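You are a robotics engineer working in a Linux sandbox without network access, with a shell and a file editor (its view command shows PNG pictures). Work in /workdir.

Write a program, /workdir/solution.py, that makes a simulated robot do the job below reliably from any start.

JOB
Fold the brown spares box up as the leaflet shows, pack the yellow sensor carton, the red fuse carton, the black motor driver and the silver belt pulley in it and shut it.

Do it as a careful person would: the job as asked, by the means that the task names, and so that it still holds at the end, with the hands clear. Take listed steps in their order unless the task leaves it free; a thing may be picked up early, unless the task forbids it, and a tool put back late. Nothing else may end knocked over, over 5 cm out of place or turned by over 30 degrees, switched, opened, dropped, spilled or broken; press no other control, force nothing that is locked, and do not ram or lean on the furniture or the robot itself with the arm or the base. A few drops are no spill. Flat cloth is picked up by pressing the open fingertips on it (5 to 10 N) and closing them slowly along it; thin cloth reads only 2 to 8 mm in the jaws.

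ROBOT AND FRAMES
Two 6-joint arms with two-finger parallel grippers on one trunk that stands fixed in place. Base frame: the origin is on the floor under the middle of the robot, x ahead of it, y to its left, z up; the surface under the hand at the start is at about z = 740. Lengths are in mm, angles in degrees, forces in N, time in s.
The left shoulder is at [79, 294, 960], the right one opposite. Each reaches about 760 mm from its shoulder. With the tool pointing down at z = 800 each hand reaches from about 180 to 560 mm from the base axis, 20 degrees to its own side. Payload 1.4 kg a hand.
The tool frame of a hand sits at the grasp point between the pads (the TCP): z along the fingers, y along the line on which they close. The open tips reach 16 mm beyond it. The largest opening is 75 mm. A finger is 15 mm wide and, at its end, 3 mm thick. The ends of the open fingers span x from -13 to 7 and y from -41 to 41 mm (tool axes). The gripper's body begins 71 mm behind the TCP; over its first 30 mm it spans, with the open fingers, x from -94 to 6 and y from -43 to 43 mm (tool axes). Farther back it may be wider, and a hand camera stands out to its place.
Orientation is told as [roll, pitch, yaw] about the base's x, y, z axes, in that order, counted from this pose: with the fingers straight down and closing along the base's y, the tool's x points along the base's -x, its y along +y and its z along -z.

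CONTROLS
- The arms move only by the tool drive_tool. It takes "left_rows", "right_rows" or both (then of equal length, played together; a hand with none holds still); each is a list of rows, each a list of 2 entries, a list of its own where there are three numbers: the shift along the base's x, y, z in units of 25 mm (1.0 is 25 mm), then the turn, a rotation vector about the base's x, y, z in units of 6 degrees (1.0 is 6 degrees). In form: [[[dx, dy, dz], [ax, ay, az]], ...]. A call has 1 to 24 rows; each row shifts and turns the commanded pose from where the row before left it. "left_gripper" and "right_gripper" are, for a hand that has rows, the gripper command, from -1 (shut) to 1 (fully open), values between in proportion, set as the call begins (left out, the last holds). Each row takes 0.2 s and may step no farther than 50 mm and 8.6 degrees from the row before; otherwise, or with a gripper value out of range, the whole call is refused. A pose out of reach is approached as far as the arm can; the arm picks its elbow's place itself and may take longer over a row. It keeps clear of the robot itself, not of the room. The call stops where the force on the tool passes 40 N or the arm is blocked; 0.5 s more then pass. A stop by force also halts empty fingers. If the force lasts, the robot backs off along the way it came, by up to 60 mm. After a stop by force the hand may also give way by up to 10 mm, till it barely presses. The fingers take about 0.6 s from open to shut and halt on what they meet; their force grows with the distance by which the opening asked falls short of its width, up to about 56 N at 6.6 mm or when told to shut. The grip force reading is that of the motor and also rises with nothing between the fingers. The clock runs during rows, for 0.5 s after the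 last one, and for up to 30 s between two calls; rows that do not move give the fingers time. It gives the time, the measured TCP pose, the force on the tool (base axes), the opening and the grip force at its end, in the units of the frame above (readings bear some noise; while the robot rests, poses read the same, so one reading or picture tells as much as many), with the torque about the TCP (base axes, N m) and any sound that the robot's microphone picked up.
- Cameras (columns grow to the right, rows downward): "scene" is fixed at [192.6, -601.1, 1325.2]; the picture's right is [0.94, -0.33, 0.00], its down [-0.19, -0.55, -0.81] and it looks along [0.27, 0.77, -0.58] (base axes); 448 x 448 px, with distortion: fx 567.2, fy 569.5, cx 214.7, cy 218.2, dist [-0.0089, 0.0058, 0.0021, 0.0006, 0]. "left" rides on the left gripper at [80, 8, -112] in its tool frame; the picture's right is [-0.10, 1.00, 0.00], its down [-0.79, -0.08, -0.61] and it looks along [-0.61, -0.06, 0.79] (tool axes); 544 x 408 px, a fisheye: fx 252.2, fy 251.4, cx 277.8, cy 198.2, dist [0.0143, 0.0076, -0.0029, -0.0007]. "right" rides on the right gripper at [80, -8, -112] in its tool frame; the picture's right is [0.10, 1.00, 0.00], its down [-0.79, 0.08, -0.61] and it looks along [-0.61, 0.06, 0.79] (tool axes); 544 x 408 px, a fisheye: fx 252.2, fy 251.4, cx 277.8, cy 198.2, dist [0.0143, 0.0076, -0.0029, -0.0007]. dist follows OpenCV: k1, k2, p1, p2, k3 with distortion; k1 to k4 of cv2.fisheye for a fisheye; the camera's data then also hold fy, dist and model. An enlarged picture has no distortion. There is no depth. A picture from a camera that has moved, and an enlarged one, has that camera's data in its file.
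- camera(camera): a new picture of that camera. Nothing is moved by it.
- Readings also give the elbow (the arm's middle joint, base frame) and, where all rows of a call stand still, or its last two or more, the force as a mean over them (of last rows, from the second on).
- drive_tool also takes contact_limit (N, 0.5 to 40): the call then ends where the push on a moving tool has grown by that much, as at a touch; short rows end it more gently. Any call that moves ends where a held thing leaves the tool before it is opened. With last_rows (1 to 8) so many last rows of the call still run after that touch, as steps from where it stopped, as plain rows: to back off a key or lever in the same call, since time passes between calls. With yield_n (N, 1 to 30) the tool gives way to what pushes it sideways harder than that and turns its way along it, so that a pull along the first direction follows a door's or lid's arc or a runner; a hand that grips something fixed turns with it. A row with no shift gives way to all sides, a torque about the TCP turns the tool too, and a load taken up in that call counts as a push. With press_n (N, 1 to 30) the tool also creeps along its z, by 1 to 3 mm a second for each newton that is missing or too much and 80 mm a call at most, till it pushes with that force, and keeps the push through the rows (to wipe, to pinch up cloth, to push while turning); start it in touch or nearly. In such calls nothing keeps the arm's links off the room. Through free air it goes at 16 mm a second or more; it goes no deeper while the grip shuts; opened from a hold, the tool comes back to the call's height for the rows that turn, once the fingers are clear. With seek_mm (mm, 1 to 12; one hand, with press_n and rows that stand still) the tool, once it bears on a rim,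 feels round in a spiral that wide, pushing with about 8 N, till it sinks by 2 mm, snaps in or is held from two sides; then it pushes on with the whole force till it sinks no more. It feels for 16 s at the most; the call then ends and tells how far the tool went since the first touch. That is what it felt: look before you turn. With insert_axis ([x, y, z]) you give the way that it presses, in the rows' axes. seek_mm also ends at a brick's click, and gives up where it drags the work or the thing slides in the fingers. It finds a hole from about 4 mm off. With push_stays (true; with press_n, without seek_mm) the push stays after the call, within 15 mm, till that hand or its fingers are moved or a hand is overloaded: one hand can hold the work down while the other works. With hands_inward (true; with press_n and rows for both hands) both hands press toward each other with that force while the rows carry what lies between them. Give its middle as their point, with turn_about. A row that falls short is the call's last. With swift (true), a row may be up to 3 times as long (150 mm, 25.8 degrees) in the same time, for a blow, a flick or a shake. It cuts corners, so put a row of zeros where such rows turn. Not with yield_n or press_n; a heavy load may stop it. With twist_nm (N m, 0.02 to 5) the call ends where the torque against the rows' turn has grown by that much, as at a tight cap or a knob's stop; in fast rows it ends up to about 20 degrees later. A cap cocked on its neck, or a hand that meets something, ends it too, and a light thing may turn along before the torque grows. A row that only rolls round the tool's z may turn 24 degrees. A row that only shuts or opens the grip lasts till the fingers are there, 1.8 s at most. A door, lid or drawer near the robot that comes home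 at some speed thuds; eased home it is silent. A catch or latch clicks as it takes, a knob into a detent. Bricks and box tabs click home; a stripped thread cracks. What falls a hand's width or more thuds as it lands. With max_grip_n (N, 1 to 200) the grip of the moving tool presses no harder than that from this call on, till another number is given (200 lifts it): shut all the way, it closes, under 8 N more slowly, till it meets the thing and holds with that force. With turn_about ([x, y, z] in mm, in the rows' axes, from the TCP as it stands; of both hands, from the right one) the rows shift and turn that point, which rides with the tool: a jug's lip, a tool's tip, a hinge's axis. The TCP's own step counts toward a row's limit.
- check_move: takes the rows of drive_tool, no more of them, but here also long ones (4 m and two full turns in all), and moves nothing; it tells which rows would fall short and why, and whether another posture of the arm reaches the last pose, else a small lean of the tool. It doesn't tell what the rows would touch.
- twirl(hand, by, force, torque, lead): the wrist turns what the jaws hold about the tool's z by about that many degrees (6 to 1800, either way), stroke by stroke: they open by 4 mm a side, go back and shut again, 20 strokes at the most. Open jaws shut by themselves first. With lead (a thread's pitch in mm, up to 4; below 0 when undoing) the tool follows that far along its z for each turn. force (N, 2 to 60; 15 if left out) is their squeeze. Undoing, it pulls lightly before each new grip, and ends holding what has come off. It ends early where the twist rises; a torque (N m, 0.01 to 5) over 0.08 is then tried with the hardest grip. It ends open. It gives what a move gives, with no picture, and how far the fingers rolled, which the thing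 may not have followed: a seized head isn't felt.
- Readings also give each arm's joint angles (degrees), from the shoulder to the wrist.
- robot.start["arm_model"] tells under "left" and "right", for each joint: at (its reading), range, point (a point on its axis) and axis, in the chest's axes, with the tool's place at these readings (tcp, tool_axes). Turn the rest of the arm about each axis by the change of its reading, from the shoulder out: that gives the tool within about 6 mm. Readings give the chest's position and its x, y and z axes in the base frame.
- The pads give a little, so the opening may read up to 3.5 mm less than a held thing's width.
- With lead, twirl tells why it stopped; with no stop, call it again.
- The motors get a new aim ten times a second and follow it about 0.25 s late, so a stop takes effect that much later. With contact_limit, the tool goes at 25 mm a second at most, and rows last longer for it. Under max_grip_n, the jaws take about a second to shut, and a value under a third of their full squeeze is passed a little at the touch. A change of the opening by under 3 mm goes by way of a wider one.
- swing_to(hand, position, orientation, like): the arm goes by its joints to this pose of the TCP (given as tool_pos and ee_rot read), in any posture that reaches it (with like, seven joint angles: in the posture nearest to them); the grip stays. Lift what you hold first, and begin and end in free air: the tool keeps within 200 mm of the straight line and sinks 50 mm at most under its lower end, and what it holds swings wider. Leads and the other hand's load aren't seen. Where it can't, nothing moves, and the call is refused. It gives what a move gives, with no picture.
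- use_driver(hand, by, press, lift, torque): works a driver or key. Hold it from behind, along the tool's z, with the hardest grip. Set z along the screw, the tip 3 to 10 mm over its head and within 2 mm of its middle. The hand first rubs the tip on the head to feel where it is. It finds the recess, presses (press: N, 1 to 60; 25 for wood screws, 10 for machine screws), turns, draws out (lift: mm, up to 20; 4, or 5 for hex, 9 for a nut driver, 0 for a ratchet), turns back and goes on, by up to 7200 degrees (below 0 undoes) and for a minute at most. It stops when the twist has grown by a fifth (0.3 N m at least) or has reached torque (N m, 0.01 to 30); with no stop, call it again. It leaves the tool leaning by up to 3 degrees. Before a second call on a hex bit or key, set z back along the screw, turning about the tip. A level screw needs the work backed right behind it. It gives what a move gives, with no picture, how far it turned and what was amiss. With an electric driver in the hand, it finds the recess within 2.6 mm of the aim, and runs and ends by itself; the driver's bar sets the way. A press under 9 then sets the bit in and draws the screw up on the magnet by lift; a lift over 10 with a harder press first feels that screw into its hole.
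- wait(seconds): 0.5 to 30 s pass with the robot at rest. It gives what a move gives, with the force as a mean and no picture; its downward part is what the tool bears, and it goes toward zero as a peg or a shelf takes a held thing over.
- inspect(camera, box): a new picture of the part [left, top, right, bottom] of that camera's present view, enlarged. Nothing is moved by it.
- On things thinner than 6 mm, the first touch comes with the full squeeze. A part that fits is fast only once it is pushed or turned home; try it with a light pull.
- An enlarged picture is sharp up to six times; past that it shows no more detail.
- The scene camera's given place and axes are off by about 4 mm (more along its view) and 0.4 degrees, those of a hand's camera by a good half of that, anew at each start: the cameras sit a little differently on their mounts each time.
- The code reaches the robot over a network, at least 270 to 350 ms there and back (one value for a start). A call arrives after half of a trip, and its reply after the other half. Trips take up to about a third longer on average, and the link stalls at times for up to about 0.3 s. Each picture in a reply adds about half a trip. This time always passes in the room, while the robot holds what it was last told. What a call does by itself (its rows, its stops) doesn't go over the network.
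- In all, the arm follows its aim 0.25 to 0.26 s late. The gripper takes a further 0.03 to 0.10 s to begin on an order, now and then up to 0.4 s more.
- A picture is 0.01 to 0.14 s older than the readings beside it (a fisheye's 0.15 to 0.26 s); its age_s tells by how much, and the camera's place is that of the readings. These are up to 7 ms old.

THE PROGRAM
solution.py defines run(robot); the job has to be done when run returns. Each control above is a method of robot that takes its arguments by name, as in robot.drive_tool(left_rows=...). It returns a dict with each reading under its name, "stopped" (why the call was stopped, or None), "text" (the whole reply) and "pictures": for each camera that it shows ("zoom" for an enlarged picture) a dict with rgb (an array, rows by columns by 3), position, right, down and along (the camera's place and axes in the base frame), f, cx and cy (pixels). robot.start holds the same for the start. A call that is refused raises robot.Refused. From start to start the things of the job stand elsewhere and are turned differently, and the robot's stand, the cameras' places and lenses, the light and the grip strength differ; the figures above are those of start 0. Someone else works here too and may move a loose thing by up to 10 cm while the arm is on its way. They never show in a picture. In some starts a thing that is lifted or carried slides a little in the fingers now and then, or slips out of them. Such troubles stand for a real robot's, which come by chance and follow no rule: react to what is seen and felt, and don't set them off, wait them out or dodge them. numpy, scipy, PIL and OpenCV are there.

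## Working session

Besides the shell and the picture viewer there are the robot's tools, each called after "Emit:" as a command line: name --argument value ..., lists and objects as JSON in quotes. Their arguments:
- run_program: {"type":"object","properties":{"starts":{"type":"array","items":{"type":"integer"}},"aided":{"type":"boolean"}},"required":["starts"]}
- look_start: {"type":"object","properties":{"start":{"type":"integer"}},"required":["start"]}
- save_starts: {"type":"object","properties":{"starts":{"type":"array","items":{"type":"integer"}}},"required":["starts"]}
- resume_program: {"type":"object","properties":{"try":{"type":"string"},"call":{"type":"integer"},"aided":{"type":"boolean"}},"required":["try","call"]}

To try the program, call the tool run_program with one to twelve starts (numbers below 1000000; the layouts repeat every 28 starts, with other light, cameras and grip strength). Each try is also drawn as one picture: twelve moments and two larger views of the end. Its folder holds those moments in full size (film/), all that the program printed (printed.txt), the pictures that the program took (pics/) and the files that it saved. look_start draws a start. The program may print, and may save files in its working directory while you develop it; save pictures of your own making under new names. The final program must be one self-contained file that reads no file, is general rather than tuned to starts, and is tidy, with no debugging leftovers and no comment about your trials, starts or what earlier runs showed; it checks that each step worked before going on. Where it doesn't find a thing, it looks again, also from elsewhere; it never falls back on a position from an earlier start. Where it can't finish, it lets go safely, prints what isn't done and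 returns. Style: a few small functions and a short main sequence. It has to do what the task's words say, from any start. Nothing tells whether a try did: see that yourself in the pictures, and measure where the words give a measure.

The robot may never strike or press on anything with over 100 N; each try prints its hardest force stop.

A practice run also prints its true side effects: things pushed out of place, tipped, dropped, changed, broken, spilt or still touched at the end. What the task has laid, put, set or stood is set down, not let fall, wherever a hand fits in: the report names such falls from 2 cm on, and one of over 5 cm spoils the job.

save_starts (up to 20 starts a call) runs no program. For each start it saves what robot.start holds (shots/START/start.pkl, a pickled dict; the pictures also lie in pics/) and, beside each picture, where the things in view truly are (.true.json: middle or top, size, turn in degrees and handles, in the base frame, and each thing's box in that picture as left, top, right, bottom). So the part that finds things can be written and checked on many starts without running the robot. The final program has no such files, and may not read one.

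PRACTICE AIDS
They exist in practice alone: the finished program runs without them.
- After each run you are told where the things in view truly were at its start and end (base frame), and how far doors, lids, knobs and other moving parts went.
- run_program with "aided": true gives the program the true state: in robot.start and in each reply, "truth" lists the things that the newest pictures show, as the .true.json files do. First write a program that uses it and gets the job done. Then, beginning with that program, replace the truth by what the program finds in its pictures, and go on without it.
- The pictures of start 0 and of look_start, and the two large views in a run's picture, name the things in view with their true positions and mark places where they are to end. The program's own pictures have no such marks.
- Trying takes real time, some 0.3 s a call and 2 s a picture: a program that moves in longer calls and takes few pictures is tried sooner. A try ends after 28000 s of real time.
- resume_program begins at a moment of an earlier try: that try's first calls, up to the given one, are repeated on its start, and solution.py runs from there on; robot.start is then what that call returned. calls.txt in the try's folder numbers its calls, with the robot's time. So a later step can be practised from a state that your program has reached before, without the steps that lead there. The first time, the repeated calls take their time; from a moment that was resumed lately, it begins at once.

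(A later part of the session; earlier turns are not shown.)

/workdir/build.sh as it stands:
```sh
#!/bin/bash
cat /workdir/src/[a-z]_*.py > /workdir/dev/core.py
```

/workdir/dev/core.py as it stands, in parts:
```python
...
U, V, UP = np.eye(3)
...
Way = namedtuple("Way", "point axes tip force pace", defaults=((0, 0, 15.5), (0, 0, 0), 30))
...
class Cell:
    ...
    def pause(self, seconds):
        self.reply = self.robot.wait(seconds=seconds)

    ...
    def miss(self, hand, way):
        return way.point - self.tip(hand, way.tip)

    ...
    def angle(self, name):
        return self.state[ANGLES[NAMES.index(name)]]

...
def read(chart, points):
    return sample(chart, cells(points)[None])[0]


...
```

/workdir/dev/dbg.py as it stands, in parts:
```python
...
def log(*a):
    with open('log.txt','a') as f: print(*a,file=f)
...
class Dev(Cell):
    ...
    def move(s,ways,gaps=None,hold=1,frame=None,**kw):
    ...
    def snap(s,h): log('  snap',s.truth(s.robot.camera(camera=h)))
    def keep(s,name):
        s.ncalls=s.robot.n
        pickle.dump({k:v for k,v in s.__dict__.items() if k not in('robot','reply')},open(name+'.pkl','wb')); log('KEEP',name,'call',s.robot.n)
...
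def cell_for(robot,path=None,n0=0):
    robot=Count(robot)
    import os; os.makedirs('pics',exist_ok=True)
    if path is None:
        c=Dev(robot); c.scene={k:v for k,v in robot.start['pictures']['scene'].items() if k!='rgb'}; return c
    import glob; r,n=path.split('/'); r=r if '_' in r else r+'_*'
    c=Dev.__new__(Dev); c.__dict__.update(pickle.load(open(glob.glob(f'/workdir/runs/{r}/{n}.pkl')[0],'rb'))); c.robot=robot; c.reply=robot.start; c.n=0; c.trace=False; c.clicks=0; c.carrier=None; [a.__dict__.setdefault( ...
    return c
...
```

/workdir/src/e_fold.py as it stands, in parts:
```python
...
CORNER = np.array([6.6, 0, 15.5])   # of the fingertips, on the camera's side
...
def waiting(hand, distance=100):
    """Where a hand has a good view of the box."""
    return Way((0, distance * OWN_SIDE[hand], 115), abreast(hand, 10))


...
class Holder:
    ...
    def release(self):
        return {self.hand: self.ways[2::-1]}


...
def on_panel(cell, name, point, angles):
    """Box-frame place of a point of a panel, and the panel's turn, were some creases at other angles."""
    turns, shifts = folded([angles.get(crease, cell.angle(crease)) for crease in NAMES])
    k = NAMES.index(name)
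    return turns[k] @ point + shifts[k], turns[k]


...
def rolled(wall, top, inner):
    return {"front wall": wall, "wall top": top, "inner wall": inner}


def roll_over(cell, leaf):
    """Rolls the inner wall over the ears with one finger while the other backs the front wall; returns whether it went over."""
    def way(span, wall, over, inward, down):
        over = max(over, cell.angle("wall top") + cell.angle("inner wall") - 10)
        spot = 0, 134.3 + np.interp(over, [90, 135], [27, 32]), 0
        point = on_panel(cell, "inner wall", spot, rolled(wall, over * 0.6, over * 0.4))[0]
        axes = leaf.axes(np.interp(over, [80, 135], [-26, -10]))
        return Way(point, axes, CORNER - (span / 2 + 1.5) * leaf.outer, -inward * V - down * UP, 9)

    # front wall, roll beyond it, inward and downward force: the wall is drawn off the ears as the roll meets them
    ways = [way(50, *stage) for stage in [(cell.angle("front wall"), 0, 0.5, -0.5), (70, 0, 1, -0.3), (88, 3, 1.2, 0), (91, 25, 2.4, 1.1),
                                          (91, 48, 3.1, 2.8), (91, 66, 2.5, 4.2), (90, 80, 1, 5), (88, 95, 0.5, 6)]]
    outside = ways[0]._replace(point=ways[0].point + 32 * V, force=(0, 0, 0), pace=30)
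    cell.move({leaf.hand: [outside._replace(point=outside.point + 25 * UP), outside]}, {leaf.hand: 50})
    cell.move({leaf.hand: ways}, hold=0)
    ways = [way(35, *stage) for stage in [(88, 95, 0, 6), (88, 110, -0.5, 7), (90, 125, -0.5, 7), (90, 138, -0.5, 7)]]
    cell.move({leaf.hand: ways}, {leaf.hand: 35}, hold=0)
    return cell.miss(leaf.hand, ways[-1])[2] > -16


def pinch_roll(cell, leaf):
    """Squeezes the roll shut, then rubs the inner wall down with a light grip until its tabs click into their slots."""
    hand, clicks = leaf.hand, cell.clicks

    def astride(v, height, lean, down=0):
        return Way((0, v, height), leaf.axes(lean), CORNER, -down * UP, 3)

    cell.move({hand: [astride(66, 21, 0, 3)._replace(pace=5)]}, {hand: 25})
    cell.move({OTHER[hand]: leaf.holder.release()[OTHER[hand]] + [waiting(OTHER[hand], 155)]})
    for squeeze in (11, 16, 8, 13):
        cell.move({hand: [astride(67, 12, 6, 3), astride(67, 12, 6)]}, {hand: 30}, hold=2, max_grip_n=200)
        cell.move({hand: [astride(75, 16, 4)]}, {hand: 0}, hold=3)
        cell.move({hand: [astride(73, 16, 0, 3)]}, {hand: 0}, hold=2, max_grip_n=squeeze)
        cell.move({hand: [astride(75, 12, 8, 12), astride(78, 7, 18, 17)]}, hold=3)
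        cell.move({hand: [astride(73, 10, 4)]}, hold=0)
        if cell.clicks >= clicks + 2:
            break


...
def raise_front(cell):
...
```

```bash
cd /workdir; ./lg 082_start28 4 4 | sed -E 's/t[0-9]+\|/|/g; s/ b0\.[89]//g; s/t[0-9]+ //g' | cut -c1-3000; ./lg 082_start29 4 4 | sed -E 's/t[0-9]+\|/|/g; s/ b0\.[89]//g; s/t[0-9]+ //g' | cut -c1-4200; grep -h KEEP runs/082_start2?/log.txt | tr '\n' ' '
```

```text
/workdir/runs/082_start28
STEP 4 front wall rolled over|l(0,155,115)e(1,-1,1) r(0,-155,115)e(0,-2,-1)| L52 l 162 (405,50,3) NBE=102| L53 r 177 (404,50,3)| W red(543,274,0)|l(0,199,75)e(1,0,1) r(-4,-38,75)e(-2,-1,-3)| L54 r 205 (401,52,3) FFE=90|r(-4,-38,3)e(-1,0,2) (413,50,741,3,0) FS=80| L55 l 128 (411,53,3) FBE=99||l(0,199,0)e(-1,-1,-2)|l(0,182,-2)e(-2,2,0) r(-4,-38,3)e(-7,-1,0) (416,51,741,4,0)|l(0,158,66)e(6,-32,-3) b0.1|l(0,199,75)e(1,0,-3) r(-4,-38,3)e(-5,-1,2)| L56 l 148 (416,54,5)||l(0,199,0)e(-2,0,-2) b0.7|l(0,182,-2)e(-4,2,0) r(-4,-38,3)e(-10,0,0) (419,53,741,5,0)|l(0,158,66)e(8,-37,0) b0.0|l(0,199,75)e(2,1,0) r(-4,-38,3)e(-7,0,2)| L57 l 150 (418,55,5)||l(0,199,0)e(-2,0,-2) b0.7|l(0,182,-2)e(-4,1,0) r(-4,-38,3)e(-10,-1,0) (421,53,741,5,0)|l(0,158,67)e(7,-31,-1) b0.0|l(0,199,75)e(2,1,0) r(-4,-38,3)e(-8,-1,2)| L58 l 151 (420,55,6)||l(0,199,0)e(-3,0,-2) b0.7|l(0,182,-2)e(-6,1,0) r(-4,-38,3)e(-9,-2,1) (423,53,741,6,0)|l(0,158,66)e(5,-36,-1) b0.0|l(0,199,75)e(1,1,-1) r(-4,-38,3)e(-8,-1,2)| L59 l 153 (422,56,7)||l(0,199,0)e(-4,-1,-2) b0.7|l(0,182,-2)e(-6,1,0) r(-4,-38,3)e(-10,-2,1) (425,54,741,7,0)|l(0,158,66)e(5,-33,0) b0.0|l(0,199,75)e(-1,0,0) r(-4,-38,3)e(-9,-1,2)| L60 l 156 (424,57,7)||l(0,199,0)e(-4,0,-2) b0.7|l(0,182,-2)e(-5,1,0) r(-4,-38,3)e(-11,-1,1)|l(0,158,66)e(7,-38,1) b0.0 (427,54,741,7,0)|l(0,199,75)e(2,0,0) r(-4,-38,3)e(-9,-1,2)| L61 l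 154 (426,56,8)|PRINT Trouble: the front wall does not come up|l(402,253,91)e(-1,0,0) r(422,4,13)e(0,2,3)|(427,52,741,8,0)|l(402,253,121)e(-1,0,-1) g14|r(422,4,114)e(-2,1,-2) g14|l(300,280,130)e(0,0,2) g14|r(300,-280,130)e(2,0,1) g14|| L62 l 290 (423,52,8)| L63 r 319 (426,54,8)|l(0,155,115)e(3,-2,2) r(0,-155,115)e(0,2,2)| L64 l 173 (425,55,8)| L65 r 199 (426,53,8)| W red(540,278,1)|r(588,-222,80)e(5,-1,3) l(300,280,130)e(0,0,1)| L66 r 92 (431,54,9)| W sil(514,-296,-10) bla(592,-226,-1)|TROUBLE the right hand cannot reach [ 588. -226. 827.] []|PRINT Trouble: the right hand cannot reach [ 588. -226. 827.]|l(298,280,146)e(0,0,0) r(588,-224,85)e(-2,0,-4)||l(298,280,176)e(0,-1,1)|TROUBLE the right hand cannot reach [ 588. -224. 833.] []|l(300,280,130)e(1,-1,-1)|r(300,-280,130)e(2,-1,2)|| L67 l 287 (423,52,9)| L68 r 321 (426,53,8)|l(0,155,115)e(2,-2,3) r(0,-155,115)e(1,0,3)| L69 l 173 (425,53,8)| L70 r 203 (426,52,8)| W|l(403,211,3)e(-2,-1,-3) b0.7 r(467,-235,3)e(0,-1,-2)|l(396,210,3)e(-7,0,-2) r(396,-240,3)e(-2,1,0) (397,50,742,2,0)|l(396,210,75)e(-1,-3,-2) r(396,-240,75)e(4,2,-1)|l(0,155,115)e(-1,-2,-1) r(0,-155,115)e(0,2,2)| L71 l 175 (397,52,2)| L72 r 203 (396,51,3)| W|l(0,199,75)e(-1,1,-1) r(-4,-38,75)e(-1,-1,-3)| L73 r 220 (394,53,3)|r(-4,-38,3)e(-1,1,1) (405,51,741,3,0) FBE=84 FS=84| L74 l 128 (402,53,3)||l(0,199,0)e(-2,1,-1)|l(0,182,-1)e(-3,1,0) r(-4,-38,3)e(-5,0,0) (407,52,741,3,0)|l(0,158,67)e(6,-33,-2) b0.0|l(0,199,75)e(1,1,0) r(-4,-38,3)e(-4,0,2)| L75 l 151 (405,53,4)||l(0,199,0)e(-2,1,-1) b0.7|l(0,182,-1)e(-3,1,0) r(-4,-38,3)e(-8,0,0)|l(0,158,67)e(9,-37,0) b0.0|l(0,199,75)e(1,0,1) r(-4,-38,3)e(-6,0,1)| L76 l 149 (406
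/workdir/runs/082_start29
STEP 4 front wall rolled over|l(0,155,115)e(0,-1,-2) r(0,-155,115)e(0,-3,-3)| L35 l 145 (398,51,5) NBE=102| L36 r 149 (399,52,5)| W red(571,241,125) bla(595,-100,102) sil(588,-21,4)|l(591,108,80)e(-3,2,6) r(300,-280,130)e(-2,1,3) FS=58| L37 l 35 (399,50,5)| W yel(594,106,69)|l(594,106,8)e(-2,1,10) g60 b1.4|l(594,106,8)e(-4,2,7) g34 b2.0 yel(602,113,750,-110,0)|l(594,106,26)e(-5,2,-5) g34 yel(599,113,754,-110,1)|l(476,312,80)e(0,4,-3) g34 yel(484,319,810,-179,13)|l(476,312,7)e(1,3,11) g34 b1.6 yel(485,319,753,-179,12)|l(476,312,8)e(-2,3,2) g44 b1.4 yel(485,320,750,-179,0)|l(476,312,80)e(-1,3,-4) g44|| L38 l 56 (402,53,6)| W yel(476,316,1)|l(0,155,115)e(-1,-1,0) r(0,-155,115)e(-2,2,5)| L39 l 160 (397,52,5)| L40 r 143 (397,53,5)| W bla(592,-99,101) sil(584,-21,-14)|l(0,199,75)e(1,0,0) r(-4,-38,75)e(-3,-2,-4)| L41 r 197 (395,56,5)|r(-4,-38,3)e(-7,-1,-3) (412,55,741,5,0) FS=62| L42 l 170 (402,55,5)||l(0,199,0)e(-5,1,-2) b0.6|l(0,182,-2)e(-5,0,0) r(-4,-38,3)e(-11,-3,-4)|l(0,158,66)e(7,-33,0) b0.1|l(0,199,75)e(2,5,0) r(-4,-38,3)e(-11,-3,-3)| L43 l 162 (403,55,5)||l(0,199,0)e(-6,1,-3) b0.6|l(0,182,-3)e(-7,0,0) r(-4,-38,3)e(-11,-2,-4) (414,54,741,5,0)|l(0,158,65)e(4,-37,-2) b0.0|l(0,199,75)e(-2,-1,1) r(-4,-38,3)e(-11,-3,-4)| L44 l 165 (404,54,5)||l(0,199,0)e(-4,1,-3) b0.6|l(0,182,-3)e(-6,1,0) r(-4,-38,3)e(-12,-3,-4)|l(0,158,65)e(7,-32,1) b-0.0|l(0,199,75)e(1,-1,0) r(-4,-38,3)e(-12,-2,-4)| L45 l 156 (404,54,5)||l(0,199,0)e(-6,1,-3) b0.5|l(0,182,-3)e(-6,1,0) r(-4,-38,3)e(-11,-3,-4)|l(0,158,65)e(3,-35,-1) b0.0|l(0,199,75)e(1,1,0) r(-4,-38,3)e(-11,-3,-4)| L46 l 164 (406,54,5)||l(0,199,0)e(-9,1,-3) b0.5|l(0,182,-3)e(-8,1,0) r(-4,-38,3)e(-11,-3,-4)|l(0,158,65)e(2,-32,-2) b0.0|l(0,199,75)e(-1,2,0) r(-4,-38,3)e(-11,-3,-3) FBE=92| L47 l 154 (406,53,6)||l(0,199,0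)e(-7,0,-3) b0.5|l(0,182,-3)e(-8,1,0) r(-4,-38,3)e(-12,-2,-4) (416,53,741,6,0)|l(0,158,65)e(-8,-4,0) IW=13 WT=14 FW=27|l(0,199,75)e(-1,0,1) r(-4,-38,3)e(-11,-2,-3) IW=-0 WT=-0 FW=6| L48 l 157 (406,53,6) FW=7||l(0,199,0)e(-4,1,-2) g40 b0.7|l(0,76,76)e(-2,-8,7) g40 b0.4 r(-4,-38,3)e(-10,-3,-3) IW=6 WT=7 FW=90 FFE=92 NFE=90|l(0,199,75)e(0,-1,2) g40 r(-4,-38,3)e(-11,-2,-3) IW=1 WT=1 FW=43 NFE=84| L49 l 143 (405,53,6) FW=43 WT=3|l(0,172,58)e(-2,0,1) g35 FFE=87|l(0,47,30)e(-7,-11,30) g35 b2.0 WT=62 IW=12 FW=92 NFE=131 FFE=133 NS=85 FS=66|l(0,66,21)e(-6,-13,37) g25 b5.3 IW=10 WT=65|r(0,-155,115)e(-2,1,-3) (418,53,741,6,0) WT=67 FW=97 NFE=140 FFE=148 NS=79 FS=73|l(0,67,12)e(-1,-16,40) g30 (420,51,741,6,0)|l(0,75,16)e(6,-34,37) (426,54,741,6,0) WT=69 FS=75 FBE=89|l(0,73,16)e(6,-35,40) b5.6|l(0,78,7)e(2,-38,42) b1.8 NFE=143 FFE=151|l(0,73,10)e(7,-31,41) WT=72 NS=82|l(0,67,12)e(11,-20,40) g29 (432,49,741,5,0) FS=78|l(0,75,16)e(17,-36,36) (436,53,741,5,0) FW=95|l(0,73,16)e(18,-37,39) b5.4 WT=74|l(0,78,7)e(15,-40,42) b1.8|l(0,73,10)e(17,-33,41) FS=80|l(0,67,12)e(20,-32,38) g30 (438,59,741,5,0) IW=7 WT=79 FW=93 NFE=136 NS=85 FS=82|l(0,75,16)e(25,-41,33) (440,67,741,5,0) IW=12 NFE=126 FFE=148 FS=89 NS=88|l(0,73,16)e(27,-43,36) b4.9|l(0,78,7)e(23,-46,37) b1.6 IW=14 FFE=151 FS=92|l(0,73,10)e(25,-38,37) NFE=105|l(0,67,12)e(28,-36,35) g30 (442,80,741,5,0) IW=12 WT=81 FW=91 NFE=94|l(0,75,16)e(29,-30,32) FFE=147 NFE=90|l(0,73,16)e(31,-32,35) b4.9|l(0,78,7)e(27,-34,37) b1.6|l(0,73,10)e(29,-29,37)|l(0,100,115)e(-1,-2,-2) g44 (419,105,742,8,0) IW=1 WT=48 FW=56 NFE=88 FFE=91 FS=74| L50 l 120 (413,70,8) FW=-8 WT=89 IW=90|PRINT Trouble: the front wall's tabs do not hold|l(394,153,130)e(0,-1,-1) g44 r(420,-103,129)e(-1,0,-1)||l(394,153,160)e(0,-1,-1) g58|r(420,-103,159)e(-3,-1,-4) g14|l(300,280,130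)e(2,0,3) g58|r(300,-280,130)e(1,1,1) g14|| L51 l 207 (413,71,7) WT=58 IW=37| L52 r 215 (411,105,8)|l(0,155,115)e(3,-1,0) r(0,-155,115)e(3,1,5)| L53 l 143 (422,51,7)| L54 r 124 (408,105,8)| W red(571,245,125) bla(594,-94,99) yel(476,319,2)|l(403,140,3)e(7,-6,41) b3.1 r(446,-182,3)e(-1,1,-4) b0.7 (422,113,741,7,0) IW=16 WT=81 FW=91 FFE=124 NFE=91 FS=92|l(396,85,3)e(25,6,43) b2.5 r(396,-240,3)e(-8,4,-2) (429,71,741,0,0) IW=21 WT=78 NFE=94|l(396,85,75)e(8,2,1) r(396,-240,75)e(1,4,-1) (414,58,742,2,0) IW=11 WT=63 FW=82 FFE=96 NFE=89 FS=78|l(0,155,115)e(3,-2,1) r(0,-155,115)e(1,3,3) (404,58,742,4,0) IW=7 WT=43 FW=49 FFE=91
KEEP s call 7 KEEP k0 call 98 KEEP k1 call 122 KEEP k2 call 179 KEEP k3 call 219 KEEP k4 call 358 KEEP k5 call 409 KEEP k6 call 433 KEEP k7 call 457 KEEP k8 call 479 KEEP k9 call 549 KEEP s call 7 KEEP k0 call 39 KEEP k1 call 90 KEEP k2 call 124 KEEP k3 call 164 KEEP k4 call 289 KEEP k5 call 344 KEEP k6 call 396 KEEP k7 call 420 KEEP k8 call 436 KEEP k9 call 449 KEEP k10 call 474 KEEP k11 call 496 KEEP k12 call 497 KEEP k13 call 524 
```

```bash
cd /workdir; python - <<'E'
import re
p='src/e_fold.py'; s=open(p).read()
old=s[s.index('def roll_over(cell, leaf):'):s.index('def pinch_roll')]
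new='''def roll_over(cell, leaf):
    """Rolls the inner wall over the ears with one finger while the other backs the front wall; returns whether it went over."""
    first, bent = cell.angle("front wall"), cell.angle("wall top") + cell.angle("inner wall")

    def rolling(span, wall, over, inward, down):
        over = max(over, bent - 10)
        spot = 0, 134.3 + np.interp(over, [90, 135], [27, 32]), 0
        point = on_panel(cell, "inner wall", spot, rolled(wall, over * 0.6, over * 0.4))[0]
        axes = leaf.axes(np.interp(over, [80, 135], [-26, -10]))
        return Way(point, axes, CORNER - (span / 2 + 1.5) * leaf.outer, -inward * V - down * UP, 9)

    def backing(span, wall, push):
        point, axes = on_panel(cell, "front wall", (0, 116, 0), {"front wall": wall})
        return Way(point, leaf.axes(-26), CORNER + span / 2 * leaf.outer, push * axes[:, 2], 9)

    if bent < 75:
        span, stages = 50, [(first, 0, 0.5, -0.5), (70, 0, 1, -0.3), (88, 3, 1.2, 0), (91, 25, 2.4, 1.1),
                            (91, 48, 3.1, 2.8), (91, 66, 2.5, 4.2), (90, 80, 1.5, 5), (89, 95, 1.5, 6)]
        ways = [rolling(span, *stage) for stage in stages]
    else:
        span, stages = 66, zip(np.linspace(first, 90, 6), np.linspace(0.5, 5.5, 6))
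        ways = [backing(span, *stage) for stage in stages]
    outside = ways[0]._replace(point=ways[0].point + 32 * V, force=(0, 0, 0), pace=30)
    cell.move({leaf.hand: [outside._replace(point=outside.point + 25 * UP), outside]}, {leaf.hand: span})
    cell.move({leaf.hand: ways}, hold=0)
    ways = [rolling(35, 90, *stage) for stage in [(95, 3, 6), (110, 2.5, 7), (125, 2, 7), (138, 1.5, 7)]]
    cell.move({leaf.hand: ways}, {leaf.hand: 35}, hold=0)
    return np.abs(cell.miss(leaf.hand, ways[-1])[1:]).max() < 16


'''
s=s.replace(old,new); open(p,'w').write(s)
E
./build.sh
cat > solution.py <<'E'
import sys; sys.path.insert(0,'/workdir/dev')
from dbg import *
def run(robot):
    c=cell_for(robot,'068/ears')
    real=core.pinch_roll
    def spoil(cell,leaf):
        core.pinch_roll=real; hand='left'
        def astride(v, height, lean, down=0):
            return Way((0, v, height), leaf.axes(lean), CORNER, -down * UP, 3)
        cell.move({hand: [astride(66, 21, 0, 3)._replace(pace=5)]}, {hand: 25})
        cell.move({'right': leaf.holder.release()['right'] + [waiting('right', 155)]})
        cell.move({hand: [astride(67, 12, 6, 3), astride(67, 12, 6)]}, {hand: 30}, hold=2, max_grip_n=200)
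        cell.move({hand: [astride(75, 16, 4)]}, {hand: 0}, hold=3); cell.pause(3)
    core.pinch_roll=spoil
    for k in range(2):
        try: raise_front(c); break
        except Trouble as e: log('T',e); c.keep('b%d'%k); c.trace=2
    c.snap('left')
E
```

```text
(no output)
```

Emit:
resume_program --try "068_start10" --call 117 --aided true

```text
start 10: the program ran to its end; ended at 418 s after 53 calls; force stops 0; side effects: none; picture: runs/087_start10/film.png
truly, at the start (base frame, mm): brown spares box middle [367.0, 24.0, 741.0], turned 157.0 degrees; yellow sensor carton middle [565.0, 170.0, 750.0], turned 21.0 degrees; brown spares box inside top [367.0, 22.0, 743.0], turned 157.0 degrees; red fuse carton middle [617.0, 71.0, 750.0], turned 158.0 degrees; black motor driver middle [631.0, -19.0, 749.0], turned -92.0 degrees; silver belt pulley middle [624.0, -140.0, 750.0], turned -59.0 degrees; yellow plug middle [303.0, -431.0, 746.0], turned -90.0 degrees; yellow plug middle [303.0, -471.0, 746.0], turned -90.0 degrees; yellow plug middle [303.0, -391.0, 746.0], turned -90.0 degrees; yellow plug middle [303.0, -511.0, 746.0], turned -90.0 degrees; brown spares box right front ear middle [307.0, 161.0, 741.0], turned to -0.0 degrees (shut 90.0, open 0.0); brown spares box right side middle [267.0, 67.0, 741.0], turned to -0.0 degrees (shut 90.0, open 0.0); yellow lead middle [460.0, -432.0, 743.0]; yellow lead middle [460.0, -472.0, 743.0]; brown spares box front wall middle [408.0, 118.0, 741.0], turned to -0.0 degrees (shut 90.0, open 0.0); brown spares box wall top middle [419.0, 144.0, 741.0], turned to -0.0 degrees (shut 90.0, open 0.0)
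truly, at the end (base frame, mm): brown spares box middle [421.0, 71.0, 742.0], turned 178.0 degrees; yellow sensor carton middle [582.0, 172.0, 750.0], turned 14.0 degrees; brown spares box inside top [421.0, 69.0, 743.0], turned 178.0 degrees; red fuse carton middle [617.0, 71.0, 750.0], turned 158.0 degrees; black motor driver middle [631.0, -19.0, 749.0], turned -92.0 degrees; silver belt pulley middle [624.0, -140.0, 750.0], turned -59.0 degrees; brown spares box wall top middle [423.0, 145.0, 793.0], turned to 80.1 degrees (shut 90.0, open 0.0); brown spares box inner wall middle [423.0, 141.0, 769.0], turned to 99.0 degrees (shut 90.0, open 0.0); brown spares box front wall middle [423.0, 148.0, 767.0], turned to 89.5 degrees (shut 90.0, open 0.0); brown spares box right side middle [337.0, 74.0, 767.0], turned to 89.8 degrees (shut 90.0, open 0.0); brown spares box lid middle [415.0, -128.0, 741.0], turned to 0.0 degrees (shut 90.0, open 0.0); brown spares box back wall middle [418.0, -31.0, 742.0], turned to -0.0 degrees (shut 90.0, open 0.0); brown spares box left back ear middle [474.0, -6.0, 767.0], turned to 84.5 degrees (shut 90.0, open 0.0); brown spares box right back ear middle [363.0, -3.0, 767.0], turned to 84.2 degrees (shut 90.0, open 0.0); brown spares box left side middle [505.0, 69.0, 767.0], turned to 89.8 degrees (shut 90.0, open 0.0); brown spares box left lid wing middle [514.0, -134.0, 742.0], turned to 0.2 degrees (shut 90.0, open 0.0)
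truly, parts that move: brown spares box right front ear turns from 90 (shut) to 0 (open) degrees: -0 at the start, -0 to 92.8 on the way, 89.6 at the end; brown spares box right side turns from 90 (shut) to 0 (open) degrees: -0 at the start, -0 to 90 on the way, 89.8 at the end; brown spares box front wall turns from 90 (shut) to 0 (open) degrees: -0 at the start, -0.7 to 90.5 on the way, 89.5 at the end; brown spares box wall top turns from 90 (shut) to 0 (open) degrees: -0 at the start, -0 to 98.3 on the way, 80.1 at the end; brown spares box inner wall turns from 90 (shut) to 0 (open) degrees: 0.3 at the start, -1.8 to 114.6 on the way, 99 at the end; brown spares box right back ear turns from 90 (shut) to 0 (open) degrees: 85 at the start, 84.2 to 85 on the way, 84.2 at the end; brown spares box left front ear turns from 90 (shut) to 0 (open) degrees: 83 at the start, 83 to 90 on the way, 89.6 at the end; brown spares box left back ear turns from 90 (shut) to 0 (open) degrees: 85.4 at the start, 84.5 to 85.4 on the way, 84.5 at the end
```

```bash
cd /workdir; ./lg 087_start10 | sed -E 's/t[0-9]+\|/|/g; s/ b0\.[89]//g; s/t[0-9]+ //g' | cut -c700-
```

```text
5 IW=11 FW=90 FFE=90 NFE=93|l(0,47,30)e(-5,-10,2) g35 WT=98 IW=24 NFE=90 NS=90 FS=90|[left tool]|l(0,66,21)e(-3,-5,3) g28 b1.3 IW=46|[left tool]|r(0,-155,115)e(-3,0,-14) IW=50|l(0,67,12)e(-2,-1,4) g30 (417,67,741,0,0) IW=55|l(0,75,16)e(3,-9,3) g8.7 (419,57,742,-1,0) IW=111 WT=69|l(0,75,90)e(3,-3,-3) (418,65,741,-1,0) IW=63 WT=55 FW=52 FFE=87 NFE=87|l(-20,50,110)e(-3,3,1) r(0,-155,115)e(0,-1,0)| L5 l 387 (409,61,0) FW=53 WT=51 IW=66|T the front wall's tabs do not hold|KEEP b0 call 145|l(-20,50,110)e(-3,3,3) r(0,-155,115)e(1,0,1)| L6 l 376 (409,62,0)|l(0,155,115)e(-3,3,1) r(0,-32,75)e(1,-1,7)|r(0,-32,3)e(1,0,6)|r(0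,-32,3)e(-5,-2,-2)| L7 l 190 (412,68,0)|l(0,134,32)e(-5,4,1) g66|l(0,98,35)e(-4,0,2) g66 FW=58|l(0,88,39)e(-3,-4,3) g66 b0.7 FW=77|l(0,78,41)e(-4,-4,1) g66 FW=90 FFE=90 NFE=90|l(0,43,46)e(-9,0,-6) g35 b0.6 WT=59 IW=67 FW=80|l(0,47,30)e(-10,-6,-4) g35 b0.6 IW=87 WT=55 FW=86|l(0,66,21)e(-11,-3,-3) g25 b0.5 FW=88 WT=68|r(0,-32,16)e(1,-3,-2) (419,67,741,-1,0)|r(0,-155,115)e(0,0,0)|l(0,67,12)e(-4,0,1) g30 (422,70,742,-2,0) IW=83 WT=74|l(0,75,16)e(-1,-6,3) g8.6 (423,64,744,-2,2) IW=115 FW=90 WT=65|l(0,73,16)e(-5,1,-2) g8.7 b0.7 (421,69,742,-1,0)|SOUND heard: click, click []|l(0,78,7)e(-6,-3,4) g17 b1.0 IW=100 WT=80|l(0,73,10)e(-5,4,-1) g9.9 (421,71,743,-2,1)|l(0,75,9)e(-4,4,-2)|l(0,75,90)e(5,0,2)|l(-20,50,110)e(-1,2,0) r(0,-155,115)e(1,-2,3)| L8 l 320 (412,68,-1) FW=89 WT=83 IW=95| snap|
```

```bash
cd /workdir; ./lg 082_start29 8 12 | sed -E 's/t[0-9]+\|/|/g; s/ b0\.[89]//g; s/t[0-9]+ //g' | cut -c1-6000; echo; ./lg 082_start28 8 12 | sed -E 's/t[0-9]+\|/|/g; s/ b0\.[89]//g; s/t[0-9]+ //g' | cut -c1-5000
```

```text
/workdir/runs/082_start29
STEP 8 yellow sensor carton packed|l(0,155,115)e(1,3,-4) r(0,-155,115)e(0,0,4)| L86 l 180 (390,82,3)| L87 r 197 (387,82,3)| W|l(474,322,80)e(-3,3,-2) r(300,-280,130)e(3,1,0)| L88 l 102 (384,81,3)| W yel(472,318,1)|l(472,318,8)e(1,2,1) g59 b1.0|l(472,318,8)e(1,0,1) g31 b1.2|l(472,318,26)e(-3,0,-11) g31 yel(481,319,754,-179,1)|l(405,109,80)e(-3,1,-7) g31 yel(414,110,816,-178,1)| L89 l 165 (385,81,3) F=105 FBE=90|l(407,109,7)e(-1,-2,4) g31 b1.2 yel(418,108,753,-177,1)|l(407,109,8)e(-1,3,3) g41 b1.9 (399,79,741,3,0)|l(407,109,80)e(2,0,-5) g42|l(25,0,115)e(-1,-2,1)| L90 l 281 (385,78,3)| W yel(406,106,0)| zoom|KEEP k8 call 436|STEP 9 red fuse carton packed|l(571,248,80)e(-2,4,1) r(300,-280,130)e(1,-1,-1)| L91 l 318 (386,80,3)| W red(568,248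,125)|l(568,248,8)e(-1,2,2) g64 b1.1|l(568,248,8)e(-3,1,1) g36 b1.3|l(568,248,26)e(-7,2,-13) g35 red(574,246,751,125,1)|l(423,57,80)e(-3,-3,-9) g35 red(437,54,810,-177,3)| L92 l 185 (385,80,3)|l(422,57,7)e(-2,-2,6) g35 b1.3 red(436,54,754,-177,2)|l(422,57,8)e(-2,-3,2) g45 b1.6 red(437,54,753,-177,0)|l(422,57,80)e(-3,0,-7) g46|l(25,0,115)e(-1,3,-1)| L93 l 280 (385,80,3)| W red(424,53,4)| zoom|KEEP k9 call 449|STEP 10 black motor driver packed|r(591,-96,80)e(5,1,11) l(300,280,130)e(2,1,0)| L94 r 102 (388,86,4)| W bla(594,-90,99)|r(594,-90,80)e(0,1,6) l(300,280,130)e(1,1,-1)| L95 r 187 (388,81,3)| W sil(588,-22,-9) bla(594,-98,100)|r(594,-98,8)e(-1,0,6) g70 b1.2|r(594,-98,8)e(-3,0,3) g44 b1.4 bla(605,-100,749,-80,0)|r(594,-98,26)e(-5,-1,-10) g43 bla(602,-101,750,-79,1)|r(356,54,80)e(-4,-2,-7) g43 bla(366,48,807,-176,13)| L96 r 343 (386,83,4)|r(355,56,7)e(1,2,15) g43 b1.7 bla(371,55,757,-177,14)|r(355,56,8)e(0,-2,2) g54 b1.3 NBE=92 bla(371,56,752,-177,0)|r(355,56,80)e(2,0,-4) g53|TROUBLE the right hand cannot reach [409. 85. 870.] []|PRINT Trouble: the right hand cannot reach [409. 85. 870.]|l(298,281,144)e(0,0,0) r(352,55,83)e(-1,-2,-1) g53||l(298,281,174)e(-1,0,1)|r(352,55,115)e(0,-2,-2) g67|l(300,280,130)e(-1,0,-1)|r(300,-280,130)e(1,-2,4) g67|| L97 l 382 (386,80,4)| L98 r 329 (387,83,3)| zoom|KEEP k10 call 474|STEP 11 silver belt pulley packed|r(588,-22,80)e(1,4,14) l(300,280,130)e(5,-1,5)| L99 r 0 (387,83,3)| W sil(580,-13,-16)|r(580,-13,8)e(-7,-1,-1) g67|r(580,-13,8)e(-7,2,-2) g34 b0.7 sil(603,-16,750,31,0)|r(580,-13,26)e(-2,3,-7) g34 sil(605,-14,760,31,0)|r(341,107,80)e(0,6,-3) g34 sil(366,112,815,36,7)| L100 r 269 (388,83,3)|r(342,107,7)e(-3,5,7) g33 b1.2 yel(425,107,753,-177,0) sil(371,111,763,43,41)|r(342,107,8)e(-5,1,3) g43 b1.4 (398,82,741,2,0) yel(424,109,753,-179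,0) red(435,56,753,-178,0) bla(369,57,752,-176,0) sil(371,112,763,46,41)|r(342,107,80)e(-2,1,-3) g43|TROUBLE the right hand cannot reach [393. 90. 860.] []|PRINT Trouble: the right hand cannot reach [393. 90. 860.]|l(301,280,150)e(3,-1,2) r(334,107,83)e(-2,1,0) g43||l(301,280,180)e(4,-2,6)|r(334,107,114)e(-1,0,-3) g57|l(300,280,130)e(5,-2,6)|r(300,-280,130)e(2,0,2) g57|| L101 l 390 (384,82,2)| L102 r 341 (386,84,2)| zoom|KEEP k11 call 496|STEP 12 parts checked| zoom|KEEP k12 call 497|

/workdir/runs/082_start28
STEP 8 yellow sensor carton packed|l(0,155,115)e(-7,1,-9) r(0,-155,115)e(-1,0,1)| L104 l 145 (398,98,-5)| L105 r 108 (396,96,-5)| W|l(399,131,3)e(-8,4,-4) b0.7 r(377,-118,3)e(-2,-2,-2) L=0|l(382,80,3)e(1,8,-4) r(382,-170,3)e(0,-1,-2) (392,49,741,-3,0)|l(382,80,75)e(-2,7,-10) r(382,-170,75)e(2,0,-1) L=3|l(0,155,115)e(-5,3,-8) r(0,-155,115)e(0,0,1)| L106 l 173 (391,57,-3)| L107 r 113 (390,54,-3)| W|l(435,354,80)e(-5,2,-8) r(300,-280,130)e(0,-1,1)| L108 l 30 (393,53,-3)| W yel(438,352,-1)|l(438,352,8)e(-5,3,1) g60 b1.0|l(438,352,8)e(-3,-2,0) g31 yel(445,351,750,-2,0)|l(438,352,26)e(-7,-2,-13) g31 yel(441,352,754,-2,1)|l(417,78,80)e(-7,2,-6) g31 (390,30,741,-4,0) FW=52 yel(417,78,819,-3,2)| L109 l 79 (386,38,-4)|l(411,63,7)e(-7,5,2) g31 b1.0 (390,32,741,-4,0) FW=47 FFE=89 IW=76 WT=29 yel(410,62,754,-3,4)|l(411,63,8)e(-7,9,2) g41 b1.1 FW=41 IW=72 yel(410,63,753,-3,0)|l(411,63,80)e(-4,5,-10) g42|l(25,0,115)e(-5,3,-3)| L110 l 181 (387,33,-3) F=99| W sil(496,-288,-2) yel(406,66,-4)| zoom|KEEP k8 call 479|STEP 9 red fuse carton packed|l(538,277,80)e(-3,4,-3) r(300,-280,130)e(-1,-2,1)| L111 l 46 (390,38,-3)| W red(536,276,0)|l(536,276,8)e(-1,2,1) g64 b1.0|l(536,276,8)e(-1,-1,1) g36 b1.1|l(536,276,26)e(-5,0,-13) g36 red(541,275,753,-1,1)|l(423,11,80)e(-5,3,-2) g36 (366,-2,741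,-5,0) WT=32 FW=52 yel(386,29,753,-5,0) red(422,11,823,-4,1)| L112 l 0 (390,38,-3)|l(423,11,7)e(-6,2,20) g36 b1.9 red(424,9,772,-3,1)|l(423,11,80)e(-5,4,-9) g36 red(421,12,814,-3,2)|l(423,11,80)e(-6,6,-8) g36| L113 l 0 (390,38,-3)|l(423,11,7)e(-5,2,20) g36 b1.9 red(424,10,773,-3,1)|l(423,11,80)e(-3,3,-8) g36 yel(387,27,753,-4,0) red(423,10,815,-3,1)|l(423,11,80)e(-5,4,-8) g36| L114 l 0 (390,38,-3)|l(423,11,7)e(-4,1,21) g36 b1.9 red(425,9,773,-3,1)|l(423,11,80)e(-3,2,-6) g36 red(423,10,817,-3,1)|PRINT Trouble: the red fuse carton does not go into the box|l(416,13,15)e(-7,3,20) g35 b3.5 r(295,-282,146)e(0,0,0) yel(389,26,754,-4,2) red(419,13,773,-3,2)|yel(390,27,753,-4,0) red(420,14,773,-4,0)|l(416,13,115)e(-6,2,-5) g49|r(295,-282,176)e(0,0,0)|l(300,280,130)e(-1,0,-3) g49|r(300,-280,130)e(1,0,-1)|| L115 l 244 (365,17,-4)| L116 r 236 (365,2,-4) F=102|l(450,200,140)e(2,-5,6) r(300,-280,130)e(3,-2,2)| L117 l 81 (365,12,-5)| W red(426,-15,160)|r(426,-15,80)e(0,3,1) l(300,280,130)e(6,-4,2)| L118 r 58 (364,5,-4)| W sil(500,-286,5) red(428,22,-12)|l(428,22,80)e(0,-5,6) r(300,-280,130)e(6,-1,1)| L119 l 58 (362,3,-5)| W sil(494,-283,-4) red(426,14,4)|l(426,14,8)e(1,-5,21) g51 b2.7|l(426,14,80)e(2,-7,1) (367,0,741,-5,0)|l(426,14,80)e(2,-3,5) r(300,-280,130)e(5,-1,0)| L120 l 57 (362,4,-4)| W yel(386,33,-1) red(426,16,-4)|l(426,16,8)e(-1,-4,21) g51 b2.7|l(426,16,80)e(0,-6,0) yel(391,29,753,-5,0) red(421,16,773,-5,0)|l(426,16,80)e(-2,-3,5) r(300,-280,130)e(4,-1,0)| L121 l 61 (363,4,-4)| W red(426,18,-7)|l(426,18,8)e(-1,-5,21) g51 b2.7|l(426,18,80)e(1,-6,-3) FS=77 yel(394,25,753,0,0) red(424,16,773,0,0)|l(426,18,80)e(-2,-2,3) r(300,-280,130)e(4,-1,0) (367,2,741,-4,0) FW=41 yel(393,28,753,1,0) red(423,18,773,1,0)| L122 l 62 (363,4,-4)| W red(430,20,10)|PRINT Trouble: the red fuse carton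 does not come up|l(421,16,91)e(1,0,2) r(301,-281,145)e(0,0,0)||l(421,16,121)e(1,2,-5)|r(301,-281,175)e(2,0,1)|l(300,280,130)e(4,-3,2)|r(300,-280,130)e(1,-1,-1)|| L123 l 247 (366,31,-4)| L124 r 236 (366,6,-3)|l(430,20,80)e(0,-5,3) r(300,-280,130)e(3,-2,2)| L125 l 65 (364,4,-4)| W sil(494,-287,3) red(429,22,-7)|l(429,22,8)e(3,-1,1) g51 b1.0 FS=73 red(424,18,773,-1,0)|l(429,22,8)e(3,-1,2) g37 b1.4 (366,0,741,-5,0) yel(391,23,753,-2,0)|l(429,22,26)e(1,-1,-7) g37 red(421,19,782,-2,1)|l(397,-23,80)e(-2,-4,1) g37 red(384,-32,846,0,1)| L126 l 94 (365,2,-4)|l(398,-26,7)e(-4,-1,0) g37 red(384,-32,773,1,1)|l(398,-26,8)e(-2,-3,0) g46 red(384,-32,753,0,0)|l(398,-26,80)e(1,-3,-5) g46|l(25,0,115)e(6,1,1)| L127 l 165 (368,3,-5)| W yel(389,27,-1) red(382,-28,0)| zoom|KEEP k9 call 549|STEP 10 black motor driver packed|TROUBLE the right hand cannot reach [ 588. -226. 827.] []|PRINT Trouble: the right hand cannot reach [ 588. -226. 827.]|l(394,0,131)e(1,0,2) r(299,-283,147)e(1,0,0)||l(394,0,161)e(2,-1,3)|r(299,-283,177)e(2,0,1)|l(300,280,130)e(3,-2,-1)|r(300,-280,130)e(2,-1,0)|| L128 l 247 (366,30,-4)| L129 r 234 (365,6,-4)|TROUBLE the right hand cannot reach [ 588. -226. 827.] []|PRINT Trouble: the right hand cannot reach [ 588. -226. 827.]|l(313,194,168)e(1,0,0) r(316,-120,167)e(1,0,0)||l(313,194,198)e(0,0,-2)|r(316,-120,197)e(3,1,-1)|l(300,280,130)e(1,-2,1)|r(300,-280,130)e(4,-4,2)|| L130 l 253 (366,30,-4)| L131 r 233 (365,5,-4)|TROUBLE the right hand cannot reach [ 588. -226. 827.] []|PRINT Trouble: the right hand cannot reach [ 588. -226. 827.]|l(312,195,168)e(2,0,0) r(316,-121,167)e(1,1,1)||l(312,195,198)e(3,0,-2)|r(316,-121,197)e(3,1,-1)|l(300,280,130)e(5,0,-1)|r(300,-280,130)e(4,-4,2)|| L132 l 250 (366,30,-4)| L133 r 236 (366,5,-4)|TROUBLE the right hand cannot reach [ 588. -226. 827.]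 []|PRINT Trouble: the right hand cannot reach [ 588. -226. 827.]|l(314,195,168)e(1,0,0) r(317,-120,167)e(1,0,
```

```bash
cd /workdir; cat dev/coll.py; cat tmp/t7.py; cat tmp/t8.py; cat dev/off.py; ls shots | tr '\n' ' '
```

```text
import pickle,numpy as np
from core import *
_st=pickle.load(open('/workdir/shots/9/start.pkl','rb')); ARMS={h:Arm(h,_st) for h in HANDS}
def links(h,p,R):
    a=ARMS[h]; q=a.inverse(p,R)
    if q is None: return None
    p,R,Jm,pt=a.forward(q); ax=Jm[3:].T
    def fr(o,x,y): x=unit(x-y*(x@y)); return o,np.stack([x,y,np.cross(x,y)],1)
    c=p+R@[-44,0,-166.6]; z=R[:,2]; out=unit(np.cross(ax[3],-z)); 
    return [(p,R*[1,1 if h=='left' else -1,1]),fr(c,np.cross(ax[3],unit(pt[3]-c-ax[3]*((pt[3]-c)@ax[3]))),ax[3]),fr(pt[3],pt[3]-pt[2],ax[3]),fr(pt[2],pt[2]-pt[1],ax[3])]
def centres(F,L,S): return np.array([F[l][0]+F[l][1]@s[:3] for l,s in zip(L,S)])
try: L_,S_=pickle.load(open('/workdir/dev/spheres.pkl','rb'))
except Exception: pass
def clearance(a,b):
    A,B=centres(links('left',*a),L_,S_),centres(links('right',*b),L_,S_)
    d=np.linalg.norm(A[:,None]-B,axis=-1)-S_[:,3][:,None]-S_[:,3]; k=np.unravel_index(d.argmin(),d.shape)
    return d.min(),k
G=np.array([(6,43,-71,0),(6,-43,-71,0),(-94,43,-71,0),(-94,-43,-71,0),(6,43,-101,0),(6,-43,-101,0),(-94,43,-101,0),(-94,-43,-101,0),(-44,0,-130,30),(-44,0,-160,30),(85,8,-120,18),(0,0,10,7),(-20,0,-30,15)],float)
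def plate(a):
    A=a[0]+G[:,:3]@a[1].T
    return (np.hypot(np.maximum(A[:,0]-155,0),np.maximum(A[:,2]-880,0))+np.minimum(A[:,0]-155,0)*(A[:,2]<880)-G[:,3]).min()
class Dry(Cell):
    """runs the actions without a robot and notes the least clearances"""
    def __init__(s,pose):
        class R: start=_st
        Cell.__init__(s,R); s.state[POSE]=pose; s.notes=[]; s.gaps=dict.fromkeys(HANDS,75)
        for h,y in (('left',200),('right',-140)):
            a=s.arms[h]; a.command=np.array([330,y,880.]),abreast(h,10); a.joints=a.inverse(*a.command); a.goal=*a.command,np.zeros(3)
    def look(s,h,creases=(),leeway=0,shapes=()):
        for n in creases: s.expect(n,(-38 if len(creases)>1 else 25 if s.angle(n)<0 and ('near' in n) else 72) if n.endswith(" ear") else 45 if "wall" in n else 90)
        class V: agreeing=100
        return V
    def gap(s,h): return s.gaps[h]
    def pause(s,*a): pass
    dwell=0
    def zoom(s,*a): pass
    def keep(s,*a): pass
    def snap(s,*a): pass
    def tip(s,h,tip=(0,0,15.5)):
        p,R,_=s.arms[h].goal; o,F=box_frame(s.state); return (p+R@tip-o)@F
    def miss(s,h,w): return np.zeros(3)
    clicks=0
    def move(s,ways,gaps=None,hold=1,frame=None,**kw):
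        frame=frame or box_frame(s.state); P={}; sl=99
        for h in HANDS:
            a=s.arms[h]; p,R=a.command; P[h]=[(p,R)]
            P[h]+=within_rows(a.command,a.commands(ways.get(h,[]),*frame,s.state[FAULTS[h]])); a.command=P[h][-1]
            if len(P[h])>1: sl=min([sl]+[a.slack(a.inverse(*x)) for x in P[h][1::3]])
        n=max(map(len,P.values())); c=[]
        for i in list(range(1,n,2))+[n-1]:
            x=[P[h][min(i,len(P[h])-1)] for h in HANDS]; k=clearance(*x); c.append((k[0],min(map(plate,x)),*k[1]))
        g=[s.arms[h].goal[:2] for h in HANDS]; c=np.array(c)
        k=clearance(*g); k=(k[0],*k[1]) if k[0]<c[:,0].min() else c[c[:,0].argmin(),[0,2,3]]; s.notes.append((k[0],c[:,1].min(),sl,n,k[1],k[2]))
POSES=[(350,70,0),(325,70,0),(395,50,0),(340,50,-10),(340,90,10),(330,130,30)]
def dry(name,f,poses=POSES[:1]+POSES[2:]):
    out=[]
    for p in poses:
        c=Dry(p)
        try: f(c); N=np.array(c.notes); out.append('%3.0f@%d(%d,%d) %3.0f@%d %2.0f'%(N[:,0].min(),N[:,0].argmin(),*N[N[:,0].argmin(),4:],N[:,1].min(),N[:,1].argmin(),N[:,2].min()))
        except Trouble as e: out.append('REACH@%d %s'%(len(c.notes),str(e).split()[1]))
    print('%-22s'%name,' | '.join(out))
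import sys; sys.path.insert(0,'dev')
from coll import *
def all_(c):
    for n in NAMES:
        if n not in('floor','back wall','lid'): c.expect(n,90)
    lift_lid(c); c.move({"right": [Way((0, -260, 200), abreast("right", 10))]}); c.expect('back wall',28); c.expect('lid',3); c.expect('flap',60); bring_lid_over(c); c.expect('back wall',90); c.expect('lid',64); tuck_flap(c); press_lid(c)
for x in (355,375,395): dry('lid%d'%x,all_,[(x,y,0) for y in (0,40,70,100)])
def ears(c):
    for n in('far side','near side'): c.expect(n,92)
    turn_ears_in(c,'back')
for x in (385,396,408): dry('bear%d'%x,ears,[(x,y,0) for y in (10,50,80,100)])
import sys; sys.path.insert(0,'dev')
from coll import *
for v,pitch in((-36,34),(-30,38),(-44,28)):
    def f(c):
        for n in NAMES:
            if 'side' in n or n.endswith(' ear'): c.expect(n,90)
        holder = Holder("right", 0, v, abreast("right", pitch), 18)
        leaf = Leaf("front wall", "left", holder, 105.3, 2.3, 6, 15)
        leaf.fold_up(c,0,0,41); roll_over(c,leaf)
    dry('front %d %d'%(v,pitch),f,[(387,15,0),(396,50,0),(405,85,4),(405,50,-4)])
import sys,pickle,glob,json; sys.path.insert(0,'/workdir/dev')
import numpy as np, cv2
from core import *
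np.set_printoptions(precision=1,suppress=True,linewidth=200)
class Play:
    def __init__(s,log): s.start=log[0]; s.it=iter(log[1:])
    def __getattr__(s,k): return lambda **kw: next(s.it)
STARTS=[28,29,30,31,32,33,34,35,39,40,41]
def truth(n):
    seen={}
    for f in glob.glob(f'/workdir/shots/{n%28}/pics/*.true.json'):
        for x in json.load(open(f))['things']: seen[x['name']]=x
    return seen
def survey_of(n):
    c=Cell(Play(pickle.load(open(f'/workdir/runs/080_start{n}/rec.pkl','rb'))))
    c.swing('left',(320,190,170),stance(170)); c.swing('right',(320,-130,170),stance(190)); vs=[c.find_blank('left'),c.look('right')]
    c.move({'left':[Way((440,220,140),stance(180,25))],'right':[Way((440,-140,140),stance(180,25))]},hold=2,frame=BASE_FRAME)
    vs+=[c.look('left'),c.look('right')]
    return c,vs
0 1 10 11 12 13 2 3 4 5 6 7 8 9 
```

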